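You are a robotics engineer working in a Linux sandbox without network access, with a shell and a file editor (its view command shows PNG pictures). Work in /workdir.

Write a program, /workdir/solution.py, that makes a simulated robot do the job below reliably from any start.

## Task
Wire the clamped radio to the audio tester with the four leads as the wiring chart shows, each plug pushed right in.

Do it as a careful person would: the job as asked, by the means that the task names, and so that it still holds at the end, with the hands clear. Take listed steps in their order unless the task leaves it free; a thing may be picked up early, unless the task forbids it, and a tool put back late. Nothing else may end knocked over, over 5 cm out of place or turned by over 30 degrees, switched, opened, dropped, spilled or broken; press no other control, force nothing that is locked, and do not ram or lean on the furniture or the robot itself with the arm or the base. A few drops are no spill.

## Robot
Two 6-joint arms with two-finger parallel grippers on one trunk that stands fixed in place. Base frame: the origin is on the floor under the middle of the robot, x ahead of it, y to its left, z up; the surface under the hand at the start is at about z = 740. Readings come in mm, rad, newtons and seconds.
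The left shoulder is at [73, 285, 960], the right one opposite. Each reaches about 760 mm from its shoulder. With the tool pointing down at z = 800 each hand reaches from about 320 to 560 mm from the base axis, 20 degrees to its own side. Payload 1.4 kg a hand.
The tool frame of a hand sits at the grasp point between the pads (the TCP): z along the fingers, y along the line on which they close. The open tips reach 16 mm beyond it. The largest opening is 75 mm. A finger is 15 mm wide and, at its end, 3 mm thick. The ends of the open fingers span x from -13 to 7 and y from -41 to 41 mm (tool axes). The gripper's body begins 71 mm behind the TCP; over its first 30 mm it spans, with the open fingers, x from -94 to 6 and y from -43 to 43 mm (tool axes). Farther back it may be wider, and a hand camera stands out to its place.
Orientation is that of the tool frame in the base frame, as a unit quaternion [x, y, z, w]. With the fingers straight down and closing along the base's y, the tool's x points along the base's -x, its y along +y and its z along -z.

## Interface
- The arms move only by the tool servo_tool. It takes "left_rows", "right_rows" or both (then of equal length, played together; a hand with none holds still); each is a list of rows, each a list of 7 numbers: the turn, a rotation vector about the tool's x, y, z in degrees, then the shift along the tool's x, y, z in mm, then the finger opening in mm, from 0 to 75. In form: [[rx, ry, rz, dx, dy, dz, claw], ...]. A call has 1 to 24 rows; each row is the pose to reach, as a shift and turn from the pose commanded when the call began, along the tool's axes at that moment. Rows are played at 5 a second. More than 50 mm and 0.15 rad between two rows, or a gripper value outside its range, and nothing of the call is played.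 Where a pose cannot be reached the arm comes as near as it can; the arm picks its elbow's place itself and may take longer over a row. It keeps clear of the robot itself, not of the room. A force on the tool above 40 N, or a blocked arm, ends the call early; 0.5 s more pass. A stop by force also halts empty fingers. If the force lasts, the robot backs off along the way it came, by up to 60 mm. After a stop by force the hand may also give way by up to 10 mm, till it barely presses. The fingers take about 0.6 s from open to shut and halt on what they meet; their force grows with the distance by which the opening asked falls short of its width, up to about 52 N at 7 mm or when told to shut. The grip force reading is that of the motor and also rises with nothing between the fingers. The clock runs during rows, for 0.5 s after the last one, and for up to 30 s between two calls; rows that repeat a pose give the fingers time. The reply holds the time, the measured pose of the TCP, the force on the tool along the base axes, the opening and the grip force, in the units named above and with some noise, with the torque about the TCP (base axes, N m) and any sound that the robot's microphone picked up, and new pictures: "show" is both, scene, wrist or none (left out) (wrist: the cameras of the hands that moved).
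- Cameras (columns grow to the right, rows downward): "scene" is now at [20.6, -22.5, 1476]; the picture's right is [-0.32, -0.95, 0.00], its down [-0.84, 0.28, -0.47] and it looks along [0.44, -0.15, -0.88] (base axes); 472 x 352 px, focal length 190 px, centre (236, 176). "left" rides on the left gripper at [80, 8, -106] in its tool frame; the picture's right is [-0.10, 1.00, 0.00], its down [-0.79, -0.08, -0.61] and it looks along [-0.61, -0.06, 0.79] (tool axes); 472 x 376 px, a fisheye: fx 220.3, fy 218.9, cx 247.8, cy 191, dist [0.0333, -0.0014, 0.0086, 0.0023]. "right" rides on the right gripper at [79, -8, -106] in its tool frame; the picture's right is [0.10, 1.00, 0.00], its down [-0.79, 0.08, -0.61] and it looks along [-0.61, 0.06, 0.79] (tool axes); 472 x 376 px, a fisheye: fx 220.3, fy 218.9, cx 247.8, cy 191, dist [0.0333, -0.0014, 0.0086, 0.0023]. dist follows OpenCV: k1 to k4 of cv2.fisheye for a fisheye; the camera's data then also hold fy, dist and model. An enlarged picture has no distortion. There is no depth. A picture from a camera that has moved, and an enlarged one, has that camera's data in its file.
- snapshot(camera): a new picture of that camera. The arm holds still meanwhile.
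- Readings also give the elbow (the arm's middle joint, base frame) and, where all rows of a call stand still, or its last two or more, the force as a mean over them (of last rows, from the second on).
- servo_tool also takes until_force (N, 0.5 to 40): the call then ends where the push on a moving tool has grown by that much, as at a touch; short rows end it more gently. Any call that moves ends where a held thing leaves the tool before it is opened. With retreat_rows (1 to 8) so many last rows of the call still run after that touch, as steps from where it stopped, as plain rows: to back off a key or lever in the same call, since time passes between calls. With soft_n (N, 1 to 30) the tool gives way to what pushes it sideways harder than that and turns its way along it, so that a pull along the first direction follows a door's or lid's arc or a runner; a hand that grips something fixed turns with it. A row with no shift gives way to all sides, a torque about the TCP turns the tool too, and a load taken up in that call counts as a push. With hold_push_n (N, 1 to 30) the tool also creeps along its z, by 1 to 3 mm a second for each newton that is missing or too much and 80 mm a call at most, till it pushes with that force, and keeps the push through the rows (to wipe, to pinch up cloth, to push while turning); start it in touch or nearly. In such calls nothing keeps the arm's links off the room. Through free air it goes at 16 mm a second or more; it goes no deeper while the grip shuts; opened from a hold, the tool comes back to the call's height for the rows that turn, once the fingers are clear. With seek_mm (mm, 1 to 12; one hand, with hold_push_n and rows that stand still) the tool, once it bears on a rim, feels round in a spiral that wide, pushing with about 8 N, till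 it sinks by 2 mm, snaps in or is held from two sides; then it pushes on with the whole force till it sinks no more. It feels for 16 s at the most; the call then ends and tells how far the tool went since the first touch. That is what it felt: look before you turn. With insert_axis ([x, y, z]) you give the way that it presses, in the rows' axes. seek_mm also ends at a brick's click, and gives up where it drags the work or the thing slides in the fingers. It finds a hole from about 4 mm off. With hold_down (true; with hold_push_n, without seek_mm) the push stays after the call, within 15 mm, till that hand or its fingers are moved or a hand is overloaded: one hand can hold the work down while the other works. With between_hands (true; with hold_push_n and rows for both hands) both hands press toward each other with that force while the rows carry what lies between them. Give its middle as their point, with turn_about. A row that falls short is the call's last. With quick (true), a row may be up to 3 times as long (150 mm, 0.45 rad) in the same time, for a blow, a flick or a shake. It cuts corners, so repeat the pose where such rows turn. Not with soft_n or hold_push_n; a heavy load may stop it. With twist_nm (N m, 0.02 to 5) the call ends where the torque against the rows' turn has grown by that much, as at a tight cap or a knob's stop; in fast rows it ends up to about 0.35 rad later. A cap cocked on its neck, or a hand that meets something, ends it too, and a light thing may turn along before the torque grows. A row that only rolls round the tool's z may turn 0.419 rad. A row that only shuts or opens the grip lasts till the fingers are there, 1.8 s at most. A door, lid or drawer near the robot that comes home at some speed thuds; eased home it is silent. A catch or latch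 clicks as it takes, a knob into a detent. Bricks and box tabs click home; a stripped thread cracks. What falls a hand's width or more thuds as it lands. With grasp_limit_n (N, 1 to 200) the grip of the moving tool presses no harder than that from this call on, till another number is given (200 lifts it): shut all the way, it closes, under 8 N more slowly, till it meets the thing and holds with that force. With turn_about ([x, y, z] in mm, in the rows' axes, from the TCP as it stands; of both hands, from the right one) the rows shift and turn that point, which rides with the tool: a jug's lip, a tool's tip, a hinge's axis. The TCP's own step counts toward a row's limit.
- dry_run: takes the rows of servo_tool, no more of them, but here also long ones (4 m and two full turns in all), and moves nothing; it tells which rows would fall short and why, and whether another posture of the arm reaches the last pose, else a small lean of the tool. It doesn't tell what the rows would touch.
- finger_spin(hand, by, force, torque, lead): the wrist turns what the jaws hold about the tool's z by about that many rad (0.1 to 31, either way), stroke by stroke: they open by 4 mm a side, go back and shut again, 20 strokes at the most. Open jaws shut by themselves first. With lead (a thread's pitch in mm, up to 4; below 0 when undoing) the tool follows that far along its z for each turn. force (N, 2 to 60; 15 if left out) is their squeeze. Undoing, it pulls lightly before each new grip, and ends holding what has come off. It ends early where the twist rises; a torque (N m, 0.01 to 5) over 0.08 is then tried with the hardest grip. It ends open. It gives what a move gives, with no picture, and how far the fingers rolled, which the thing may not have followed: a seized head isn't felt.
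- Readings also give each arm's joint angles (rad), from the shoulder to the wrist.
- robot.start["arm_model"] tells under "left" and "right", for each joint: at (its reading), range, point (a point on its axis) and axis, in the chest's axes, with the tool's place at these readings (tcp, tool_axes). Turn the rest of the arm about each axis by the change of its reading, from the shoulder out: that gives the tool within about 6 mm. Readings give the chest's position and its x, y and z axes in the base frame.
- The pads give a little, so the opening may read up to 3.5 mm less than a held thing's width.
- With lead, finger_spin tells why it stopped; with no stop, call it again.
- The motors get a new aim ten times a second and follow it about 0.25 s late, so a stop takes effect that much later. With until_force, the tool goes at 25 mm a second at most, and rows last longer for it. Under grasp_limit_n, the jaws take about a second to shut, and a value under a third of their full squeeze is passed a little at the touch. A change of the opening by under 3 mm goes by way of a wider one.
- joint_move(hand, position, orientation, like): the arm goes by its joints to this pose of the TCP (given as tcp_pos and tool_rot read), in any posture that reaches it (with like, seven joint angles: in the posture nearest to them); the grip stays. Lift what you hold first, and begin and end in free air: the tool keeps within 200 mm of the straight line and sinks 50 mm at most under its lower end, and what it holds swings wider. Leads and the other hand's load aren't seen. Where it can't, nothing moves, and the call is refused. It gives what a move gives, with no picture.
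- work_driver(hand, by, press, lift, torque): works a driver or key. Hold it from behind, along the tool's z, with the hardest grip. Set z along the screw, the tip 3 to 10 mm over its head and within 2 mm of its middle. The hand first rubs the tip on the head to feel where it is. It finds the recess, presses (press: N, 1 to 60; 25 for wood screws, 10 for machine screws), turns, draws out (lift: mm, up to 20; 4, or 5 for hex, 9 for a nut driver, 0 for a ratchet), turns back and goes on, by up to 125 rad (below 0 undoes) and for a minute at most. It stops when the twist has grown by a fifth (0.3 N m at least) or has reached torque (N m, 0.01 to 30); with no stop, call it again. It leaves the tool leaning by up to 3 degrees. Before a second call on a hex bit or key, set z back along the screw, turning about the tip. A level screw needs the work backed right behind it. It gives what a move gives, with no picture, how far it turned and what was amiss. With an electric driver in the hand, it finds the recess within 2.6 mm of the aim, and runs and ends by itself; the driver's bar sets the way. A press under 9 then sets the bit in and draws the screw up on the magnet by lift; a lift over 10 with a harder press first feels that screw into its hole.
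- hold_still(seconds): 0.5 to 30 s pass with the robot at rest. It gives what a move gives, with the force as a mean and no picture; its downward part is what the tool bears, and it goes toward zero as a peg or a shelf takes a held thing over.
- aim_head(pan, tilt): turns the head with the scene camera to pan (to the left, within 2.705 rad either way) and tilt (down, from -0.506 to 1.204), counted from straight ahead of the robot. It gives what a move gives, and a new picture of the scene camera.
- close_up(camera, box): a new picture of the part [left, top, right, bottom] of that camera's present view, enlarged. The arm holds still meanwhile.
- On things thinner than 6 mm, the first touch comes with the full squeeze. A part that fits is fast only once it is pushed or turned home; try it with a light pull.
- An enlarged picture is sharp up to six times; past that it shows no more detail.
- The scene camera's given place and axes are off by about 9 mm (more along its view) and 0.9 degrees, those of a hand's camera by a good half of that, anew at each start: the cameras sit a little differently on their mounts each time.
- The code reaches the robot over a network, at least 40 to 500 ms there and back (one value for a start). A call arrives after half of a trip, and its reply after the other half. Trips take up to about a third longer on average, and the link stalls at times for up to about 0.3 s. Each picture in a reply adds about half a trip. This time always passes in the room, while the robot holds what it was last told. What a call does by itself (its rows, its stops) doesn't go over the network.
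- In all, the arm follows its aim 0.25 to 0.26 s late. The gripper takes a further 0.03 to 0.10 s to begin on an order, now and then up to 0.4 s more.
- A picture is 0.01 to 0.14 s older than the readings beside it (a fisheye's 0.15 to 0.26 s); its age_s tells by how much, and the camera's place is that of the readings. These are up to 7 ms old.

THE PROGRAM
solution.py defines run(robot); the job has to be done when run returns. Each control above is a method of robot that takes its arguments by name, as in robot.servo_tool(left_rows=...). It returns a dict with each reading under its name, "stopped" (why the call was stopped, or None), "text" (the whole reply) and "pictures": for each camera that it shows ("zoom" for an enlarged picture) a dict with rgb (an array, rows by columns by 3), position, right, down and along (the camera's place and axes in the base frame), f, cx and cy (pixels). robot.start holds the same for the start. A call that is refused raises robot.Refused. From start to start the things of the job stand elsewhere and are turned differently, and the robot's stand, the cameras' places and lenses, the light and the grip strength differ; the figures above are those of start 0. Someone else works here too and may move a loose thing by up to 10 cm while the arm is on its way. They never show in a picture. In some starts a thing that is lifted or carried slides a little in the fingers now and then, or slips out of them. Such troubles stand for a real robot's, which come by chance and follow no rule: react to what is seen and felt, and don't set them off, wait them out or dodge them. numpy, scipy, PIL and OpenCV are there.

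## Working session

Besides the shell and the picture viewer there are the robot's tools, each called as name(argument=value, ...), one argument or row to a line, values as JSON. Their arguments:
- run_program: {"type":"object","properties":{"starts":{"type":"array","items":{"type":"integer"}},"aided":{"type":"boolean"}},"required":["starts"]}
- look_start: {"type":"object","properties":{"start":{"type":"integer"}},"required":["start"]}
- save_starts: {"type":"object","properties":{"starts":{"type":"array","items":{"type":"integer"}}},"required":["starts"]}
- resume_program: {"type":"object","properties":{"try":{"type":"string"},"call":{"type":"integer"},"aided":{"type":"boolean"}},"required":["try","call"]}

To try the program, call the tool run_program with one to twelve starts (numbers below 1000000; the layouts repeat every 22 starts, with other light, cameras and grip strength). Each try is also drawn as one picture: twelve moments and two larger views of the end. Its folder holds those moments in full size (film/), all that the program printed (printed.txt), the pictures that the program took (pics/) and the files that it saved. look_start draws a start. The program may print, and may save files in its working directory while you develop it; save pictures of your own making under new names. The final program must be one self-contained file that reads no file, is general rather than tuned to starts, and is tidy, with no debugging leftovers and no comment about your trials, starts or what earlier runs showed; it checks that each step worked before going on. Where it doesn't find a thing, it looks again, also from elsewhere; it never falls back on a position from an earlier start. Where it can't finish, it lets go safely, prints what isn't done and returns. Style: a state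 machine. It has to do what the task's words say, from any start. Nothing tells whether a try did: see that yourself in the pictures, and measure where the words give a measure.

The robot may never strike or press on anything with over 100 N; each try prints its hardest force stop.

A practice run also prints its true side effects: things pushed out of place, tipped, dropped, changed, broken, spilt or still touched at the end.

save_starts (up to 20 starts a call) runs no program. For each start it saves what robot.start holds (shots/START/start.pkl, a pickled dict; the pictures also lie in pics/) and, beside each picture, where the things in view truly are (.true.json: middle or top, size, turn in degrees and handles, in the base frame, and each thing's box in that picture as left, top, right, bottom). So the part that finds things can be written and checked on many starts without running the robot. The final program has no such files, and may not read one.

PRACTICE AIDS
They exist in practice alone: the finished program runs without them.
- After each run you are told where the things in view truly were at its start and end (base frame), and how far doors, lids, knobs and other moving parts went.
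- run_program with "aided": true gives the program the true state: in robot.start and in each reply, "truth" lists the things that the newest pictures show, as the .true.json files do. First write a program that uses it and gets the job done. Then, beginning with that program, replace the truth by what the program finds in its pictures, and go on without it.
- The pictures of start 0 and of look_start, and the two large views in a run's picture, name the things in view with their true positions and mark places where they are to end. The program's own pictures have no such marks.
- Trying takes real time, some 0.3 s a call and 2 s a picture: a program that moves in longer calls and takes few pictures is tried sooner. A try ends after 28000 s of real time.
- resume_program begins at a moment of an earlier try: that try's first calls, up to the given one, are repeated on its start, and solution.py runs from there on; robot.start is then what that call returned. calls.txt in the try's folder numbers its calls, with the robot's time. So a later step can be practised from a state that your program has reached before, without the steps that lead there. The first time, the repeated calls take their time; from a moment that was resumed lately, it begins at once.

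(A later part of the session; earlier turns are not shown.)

View /workdir/tmp/a.png

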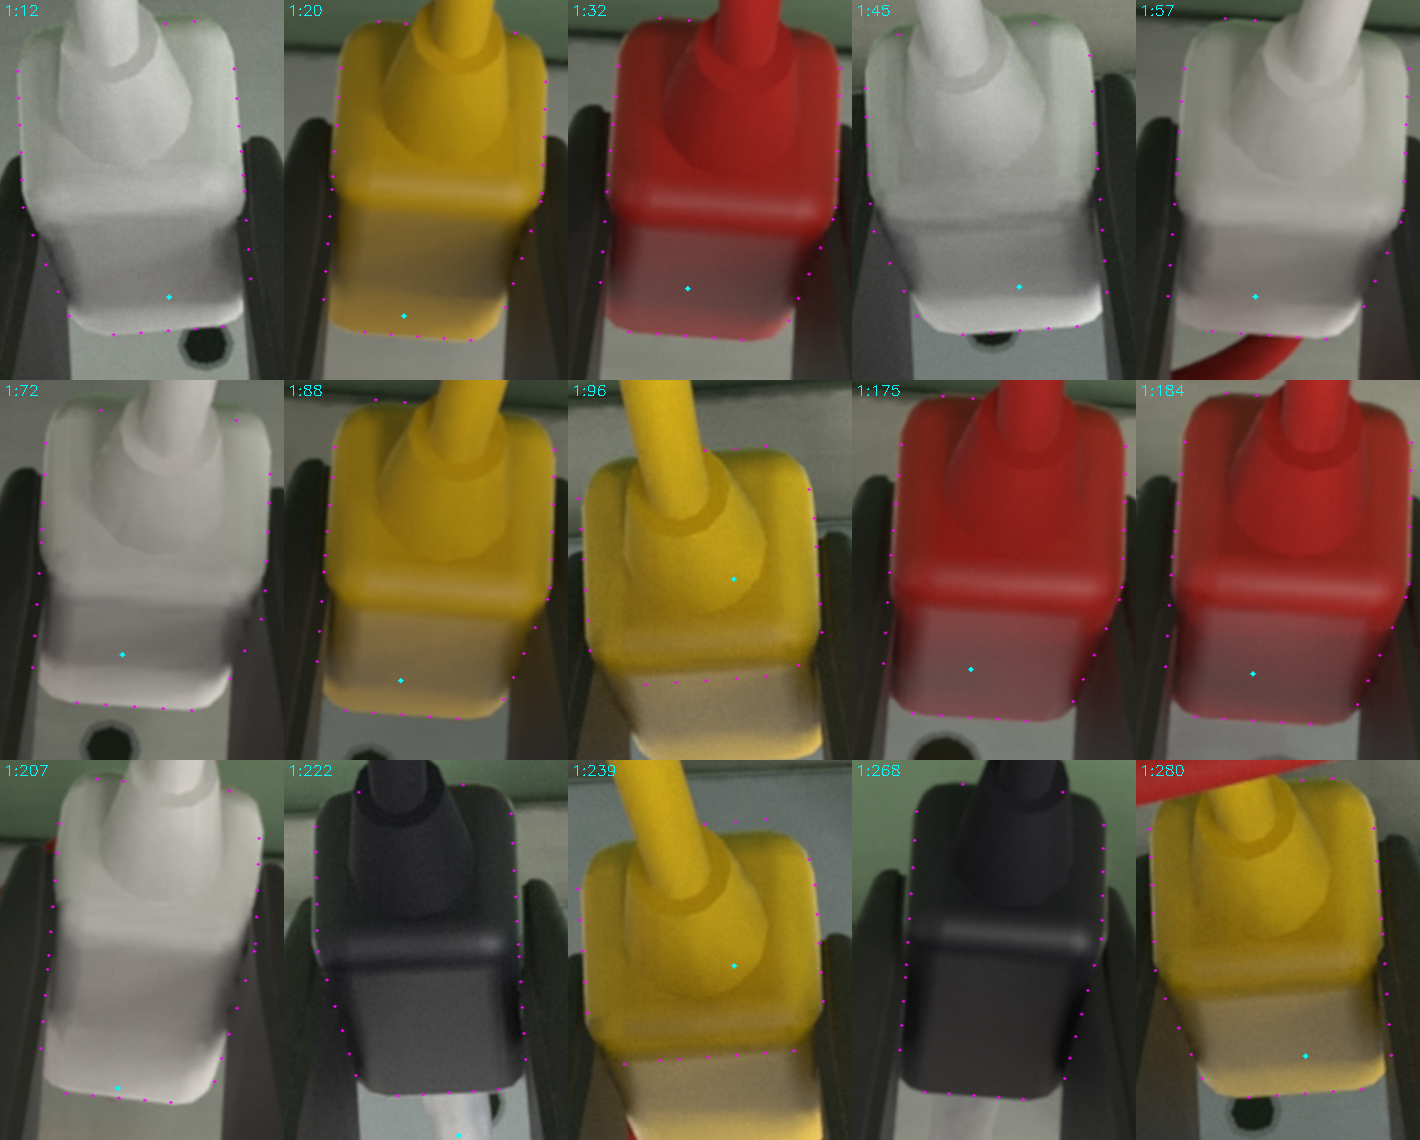

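```bash
cd /workdir && for r in 004_start12 005_start20 006_start12; do ls runs/$r; tail -n 32 runs/$r/solution.py | cut -c1-200; head -c 1800 runs/$r/printed.txt; echo; done 2>&1 | head -190
```

```text
calls.txt
film
film.png
pics
printed.txt
solution.py
import numpy as np, cv2, pickle
from scipy.spatial.transform import Rotation as Rot
def run(robot):
    s=robot.start
    print(s.get('truth'))
    r=robot.close_up(camera='scene',box=[150,90,330,225])
    print(r['text'])
    print({k:v for k,v in r['pictures']['zoom'].items() if k!='rgb'}, r['pictures']['zoom']['rgb'].shape)
    r=robot.close_up(camera='scene',box=[190,130,270,190])
    print({k:v for k,v in r['pictures']['zoom'].items() if k!='rgb'}, r['pictures']['zoom']['rgb'].shape)
    r=robot.close_up(camera='scene',box=[240,120,320,180])
    r=robot.close_up(camera='scene',box=[160,170,240,230])
    r=robot.close_up(camera='right',box=[120,50,380,250])
    print({k:v for k,v in r['pictures']['zoom'].items() if k!='rgb'}, r['pictures']['zoom']['rgb'].shape)
    print(r.keys())
[{'name': 'black lead', 'centre': [402.0, 15.0, 742.0], 'corners': [[516.0, 106.0, 747.0], [283.0, -17.0, 742.0], [305.0, -60.0, 742.0], [543.0, 52.0, 747.0]], 'top_z': 748.0}, {'name': 'black plug', 'centre': [546.0, 121.0, 747.0], 'size': [15.0, 15.0, 70.0], 'yaw': -63.0, 'tilt': 90, 'foot_top_z': [740.0, 755.0]}, {'name': 'black plug', 'centre': [572.0, 67.0, 747.0], 'size': [15.0, 15.0, 70.0], 'yaw': -63.0, 'tilt': 90, 'foot_top_z': [740.0, 755.0]}, {'name': 'red lead', 'centre': [369.0, -277.0, 743.0], 'corners': [[313.0, -52.0, 747.0], [313.0, -52.0, 747.0], [425.0, -502.0, 747.0], [425.0, -502.0, 747.0]], 'top_z': 748.0}, {'name': 'red plug', 'centre': [308.0, -30.0, 747.0], 'size': [15.0, 15.0, 50.0], 'yaw': 14.0, 'tilt': 90, 'foot_top_z':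 [740.0, 755.0]}, {'name': 'red plug', 'centre': [430.0, -524.0, 747.0], 'size': [15.0, 15.0, 50.0], 'yaw': -166.0, 'tilt': 90, 'foot_top_z': [740.0, 755.0]}, {'name': 'yellow lead', 'centre': [483.0, -291.0, 744.0], 'corners': [[472.0, -100.0, 747.0], [472.0, -100.0, 747.0], [482.0, -482.0, 747.0], [482.0, -482.0, 747.0]], 'top_z': 748.0}, {'name': 'yellow plug', 'centre': [472.0, -75.0, 747.0], 'size': [15.0, 15.0, 54.0], 'yaw': 1.0, 'tilt': 90, 'foot_top_z': [740.0, 755.0]}, {'name': 'yellow plug', 'centre': [482.0, -507.0, 747.0], 'size': [15.0, 15.0, 54.0], 'yaw': 180.0, 'tilt': 90, 'foot_top_z': [740.0, 755.0]}, {'name': 'white lead', 'centre': [475.0, -372.0, 743.0], 'corners': [[439.0, -230.0, 747.0], [439.0, -230.0, 747.0], [510.0, -514.0, 748.0], [510.0, -514.0, 748.0]], 'top_z': 748.0}, {'name': 'white plug', 'centre': [434.0, -205.0, 747.0], 'size': [15.0, 15.0, 54.0], 'yaw': 13.0, 'tilt': 90, 'foot_top_z': [740.0, 755.0]}, {'name': 'white plug', 'centre': [518.0, -538.0, 747.0], 'size': [15.0, 15.0, 54.0], 'yaw': -
calls.txt
film
film.png
pics
printed.txt
solution.py
x.pkl
import numpy as np, cv2, pickle, os, time
from scipy.spatial.transform import Rotation as Rot
def run(robot):
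    print(os.getcwd(), os.listdir('.'), dir(robot))
    for pan,tilt in [(0,0.6),(1.2,0.7),(-1.2,0.7),(2.6,0.8),(-2.6,0.8)]:
        r=robot.aim_head(pan=pan,tilt=tilt)
    print(r['text'])
    r=robot.servo_tool(right_rows=[[0,0,0,0,0,0,75]]*2)
    print(r['text'])
    r=robot.servo_tool(right_rows=[[0,0,0,0,0,20*k,75] for k in range(1,4)])
    print(r['text'])
    r=robot.dry_run(right_rows=[[0,0,0,-500,0,0,75]])
    print(r)
    pickle.dump(1,open('x.pkl','wb'))
/workdir/runs/005_start20 ['.link', 'solution.py', 'printed.txt', 'pics'] ['Refused', '__class__', '__delattr__', '__dict__', '__dir__', '__doc__', '__eq__', '__firstlineno__', '__format__', '__ge__', '__getattr__', '__getattribute__', '__getstate__', '__gt__', '__hash__', '__init__', '__init_subclass__', '__le__', '__lt__', '__module__', '__ne__', '__new__', '__reduce__', '__reduce_ex__', '__repr__', '__setattr__', '__sizeof__', '__static_attributes__', '__str__', '__subclasshook__', '__weakref__', '_answer', '_n', 'start']
t: 15.0
left_tcp_pos: [279.8, 438.5, 981.8]
left_tool_rot: [-0.003, 1.0, 0.007, 0.0]
left_force: [0.3, 0.5, 0.1]
left_wrist_torque: [-0.02, 0.0, -0.01]
left_finger_gap: 75.1
left_grasp_force: 0.1
left_joint angles: [-0.478, 0.093, 0.0, 1.723, 1.321, 1.583, -0.473]
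left_elbow: [99.3, 319.9, 1223.0]
right_tcp_pos: [299.5, -144.9, 984.4]
right_tool_rot: [-0.003, 1.0, 0.004, 0.001]
right_force: [0.3, 0.4, 0.3]
right_wrist_torque: [0.02, 0.0, 0.01]
right_finger_gap: 75.1
right_grasp_force: 0.2
right_joint angles: [0.497, 0.19, 0.0, 1.599, 1.347, 1.562, 0.492]
right_elbow: [121.0, -267.0, 1219.0]
chest position: [-0.1, 0.3, 959.9]
chest axes: [[1.0, 0.0, 0.0], [0.0, 1.0, 0.0], [0.0, 0.0, 1.0]]
head pan, tilt: [-2.599, 0.798]
t: 16.2
left_tcp_pos: [279.8, 438.5, 981.8]
left_tool_rot: [-0.003, 1.0, 0.007, 0.0]
left_force: [-0.3, 0.0, -0.6]
left_mean force: [-0.06, 0.11, -0.06]
left_wrist_torque: [-0.07, -0.02, 0.01]
left_finger_gap: 75.1
left_grasp_force: 0.1
left_joint angles: [-0.478, 0.093, 0.0, 1.723, 1.321, 1.583, -0.473]
left_elbow: [99.3, 319.9, 1223.0]
right_tcp_pos: [299.5, -144.9, 984.4]
right_tool_rot: [-0.003, 1.0, 0.004, 0.001]
right_force: [-0.2, -0.2, -0.6]
right_mean force: [-0.01, 0.05, 0.06]
right_wrist_torque: [0.02, 0.0, -0.01]
right_fin
calls.txt
film
film.png
log.pkl
pics
printed.txt
solution.py
import sys; sys.path.insert(0,'/workdir/dev')
from base import *
def run(robot):
    S=robot.start; side='right'; K=Kin(S,side); log=[]
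    print('fk chk',K.fk(joints(S,side))-meas(S,side))
    T0=frame(tool_rot(0,0.3),[380,-250,880])
    r=robot.joint_move(hand=side,position=list(T0[:3,3]),orientation=list(Rot.from_matrix(T0[:3,:3]).as_quat()))
    print(r['text'])
    C=T0.copy()
    def rep(tag,r):
        M=meas(r,side); qc,_=K.ik(C); qm,_=K.ik(M)
        print(f'{tag:10s}', 't',r['t'],'dp',(M-C)[:3,3].round(1),'dq',((qm-qc)*1000).round(1),'rd',((joints(r,side)-qm)*1000).round(0),'F',r[side+'_force'],r[side+'_wrist_torque'],r['stopped'])
        log.append((tag,C.copy(),{k:v for k,v in r.items() if k!='pictures'}))
    rep('jm',r)
    r=robot.hold_still(seconds=2); rep('hold',r)
    def go(T,tag,**kw):
        nonlocal C
        r=robot.servo_tool(right_rows=[row(C,X,30) for X in line(C,T)],**kw); C=T.copy(); rep(tag,r)
    q0,_=K.ik(C)
    for amp in (0.06,-0.06,0.06,0.05,0.04,0.03,0.02,0.01,0,-0.01,-0.02,-0.03,-0.02,-0.01,0,0.01,0.012,0.014,0.016,0.018,0.02):
        go(K.fk(q0+amp*np.array([1,1,1,-1,1,1])),f'a{amp}')
    r=robot.hold_still(seconds=2); rep('hold',r)
    for p in ([450,-250,880],[500,-250,880],[450,-250,880],[450,-150,880],[450,-250,880],[450,-250,830],[450,-250,880],[330,-250,880]):
        go(frame(tool_rot(0,0.3),p),str(p))
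    r=robot.hold_still(seconds=2); rep('hold',r)
    pickle.dump(log,open('log.pkl','wb'))
fk chk [[-0.    -0.001 -0.001 -0.057]
 [-0.001  0.     0.001 -0.11 ]
 [ 0.001  0.001 -0.     0.159]
 [ 0.     0.     0.     0.   ]]
t: 1.5
left_tcp_pos: [311.4, 364.0, 982.2]
left_tool_rot: [-0.001, 1.0, 0.003, -0.005]
left_force: [0.2, 0.0, -0.6]
left_wrist_torque: [0.0, -0.06, -0.03]
left_finger_gap: 75.0
left_grasp_force: 0.1
left_joint angles: [-0.208, 0.122, 0.0, 1.689, 1.339, 1.58, -0.208]
left_elbow: [111.1, 310.8, 1222.3]
right_tcp_pos: [381.9, -249.1, 884.0]
right_tool_rot: [-0.002, 0.988, 0.004, 0.153]
right_force: [1.3, -0.5, 0.8]
right_wrist_torque: [0.03, 0.01, 0.05]
right_finger_gap: 75.0
right_grasp_force: 0.0
right_joint angles: [0.157, 0.157, 0.0, 2.037, 0.644, 1.611, 0.148]
right_elbow: [121.2, -290.0, 1221.1]
chest position: [0.0, 0.2, 960.0]
chest axes: [[1.0, 0.0001, 0.0], [-0.0001, 1.0, 0.0], [0.0, 0.0, 1.0]]
head pan, tilt: [-0.367, 1.093]
jm         t 1.5 dp [1.9 0.9 4. ] dq [-1.6 -5.6 -9.4  6.5 -7.8 -4.6] rd [ 0. -0. -0.  2.  1.  1.] F [1.3, -0.5, 0.8] [0.03, 0.01, 0.05] None
hold       t 4.1 dp [1.6 1.3 3.8] dq [ -0.3  -4.6 -10.1   8.1  -7.7  -3.4] rd [ 1. -1.  1.  0.  1. -0.] F [-0.1, 0.6, 0.7] [0.01, 0.0, 0.02] None
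a0.06      t 4.9 dp [1.9 1.5 4.9] dq [-0.4 -9.6 -9.9 10.3 -7.6 -1.6] rd [ 0. -0. -1.  0.  0. -1.] F [1.2, 0.0, 1.7] [0.03, 0.09, 0.06] None
a-0.06     t 6.2 dp [-1.9  0.2 -4.6] dq [ 5.3  8.5  7.  -2.9  9.4  4.9] rd [ 1.  1.  1. -2.  0.  2.] F [2.3, 0.2, 0.1] [-0.01, -0.01, 0.0] None
a0.06      t 7.2 dp [-1.5 -0.2  4. ] dq [ -3.6 -19.2   6.    5.6  -8.8  -4.6] rd [ 0.  0.  2. -0.  0.  1.] F [2.1, -0.4, 1.0] [0.0, 0.06, 0.02] None
a0.05      t 8.0 dp [-4.8 -0.1 -0.7] dq [  2.2 -10.1  15.5   0.9  -0.5   3.6] rd [-1.  1.  0. -1.  0. -1.] F [-1.4, -0.2, -0.8] [0.02, -0.04, -0.02] None
a0.04      t 8.8 dp [-3.2  0.9 -3.2] dq [ 7.4  2.6 
```

```bash
cd /workdir && grep -E '^(a-?0|hold|\[)' runs/006_start12/printed.txt | sed 's/rd \[[^]]*\]//; s/F \[.*//' | cut -c1-100
```

```text
hold       t 4.1 dp [1.6 1.3 3.8] dq [ -0.3  -4.6 -10.1   8.1  -7.7  -3.4]  
a0.06      t 4.9 dp [1.9 1.5 4.9] dq [-0.4 -9.6 -9.9 10.3 -7.6 -1.6]  
a-0.06     t 6.2 dp [-1.9  0.2 -4.6] dq [ 5.3  8.5  7.  -2.9  9.4  4.9]  
a0.06      t 7.2 dp [-1.5 -0.2  4. ] dq [ -3.6 -19.2   6.    5.6  -8.8  -4.6]  
a0.05      t 8.0 dp [-4.8 -0.1 -0.7] dq [  2.2 -10.1  15.5   0.9  -0.5   3.6]  
a0.04      t 8.8 dp [-3.2  0.9 -3.2] dq [ 7.4  2.6 10.3 -3.5  8.2 12.7]  
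a0.03      t 9.6 dp [-3.2 -0.6 -5. ] dq [ 4.2  8.  11.2 -6.2  9.1  4.3]  
a0.02      t 10.4 dp [-2.9 -0.3 -4.7] dq [ 3.9 11.1  5.7 -0.3  7.2  3.3]  
a0.01      t 11.2 dp [-2.5 -0.4 -4.5] dq [ 1.8  6.3 10.8 -7.3  5.5  8.2]  
a0         t 11.9 dp [-2.6  1.7 -5.7] dq [ 9.7 12.5  8.1 -5.9  8.6  8.9]  
a-0.01     t 12.7 dp [-1.8 -0.1 -4.5] dq [ 4.1 10.3  5.4 -3.1  7.9  4.5]  
a-0.02     t 13.5 dp [-2.4 -0.1 -3.4] dq [ 5.3  7.   4.4  1.9 10.6  6.6]  
a-0.03     t 14.3 dp [-2.4  0.3 -3.6] dq [ 5.5  5.8  6.5 -0.5  8.5  4.4]  
a-0.02     t 15.1 dp [ 0.6 -2.   1.8] dq [-5.  -2.9 -4.   4.8  1.1 -4.6]  
a-0.01     t 15.9 dp [ 1.8 -2.3  3.3] dq [-10.1  -5.8  -6.3   4.3  -8.5 -13.7]  
a0         t 16.7 dp [ 1.3 -0.2  3.8] dq [-3.7 -7.9 -6.   5.6 -6.2 -5. ]  
a0.01      t 17.5 dp [ 2.1 -1.2  4.1] dq [ -7.7  -4.9 -11.3   9.5  -7.8  -7.9]  
a0.012     t 18.3 dp [ 1.5 -0.6  3.7] dq [-6.3 -7.9 -5.6  5.  -8.8 -6.7]  
a0.014     t 19.1 dp [ 0.6 -0.9  3.3] dq [ -7.7  -9.   -3.1   5.5 -11.3  -7.9]  
a0.016     t 19.9 dp [ 1.2 -0.9  3.7] dq [ -8.5 -12.2  -0.2  -0.1 -12.3  -9. ]  
a0.018     t 20.7 dp [-0.  -0.9  1.7] dq [ -6.5  -2.7  -4.2   7.4 -10.1 -11.2]  
a0.02      t 21.5 dp [ 0.4 -0.5  2.7] dq [ -6.2  -4.2  -6.7   9.6 -11.8 -13. ]  
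hold       t 24.1 dp [ 0.4 -0.5  2.7] dq [ -6.2  -4.2  -6.7   9.6 -11.8 -13. ]  
[450, -250, 880] t 25.1 dp [1.1 2.5 3.1] dq [ 8.2 -5.7 -3.6  1.1  8.1 10.8]  
[500, -250, 880] t 26.1 dp [ 0.2 -0.1  4.1] dq [  3.1 -10.6   1.3   1.2  10.4   5.4]  
[450, -250, 880] t 27.0 dp [ 2.  -4.2 -1. ] dq [ -8.1   9.7 -10.2   4.    5.2  -8.8]  
[450, -150, 880] t 28.2 dp [-1.7 -1.2  1.5] dq [ -2.9 -13.8  15.3  -7.3  -5.8  -6.4]  
[450, -250, 880] t 29.4 dp [ 0.9 -3.3 -2.4] dq [-5.  11.4 -7.3  3.8  8.1 -1.9]  
[450, -250, 830] t 30.4 dp [ 4.  -3.8  6.9] dq [ -6.3  -8.1 -17.   15.   10.2  -2. ]  
[450, -250, 880] t 31.4 dp [-1.1 -3.1 -4.7] dq [-3.   9.   5.5 -4.4 10.4 -0.3]  
[330, -250, 880] t 32.6 dp [ 3.   1.5 -0.8] dq [ 2.4 12.5 -8.7 -5.1 -1.4  0.5]  
hold       t 35.2 dp [ 2.7  1.5 -1. ] dq [ 2.7 11.7 -7.  -6.  -1.5 -1.1]  
```

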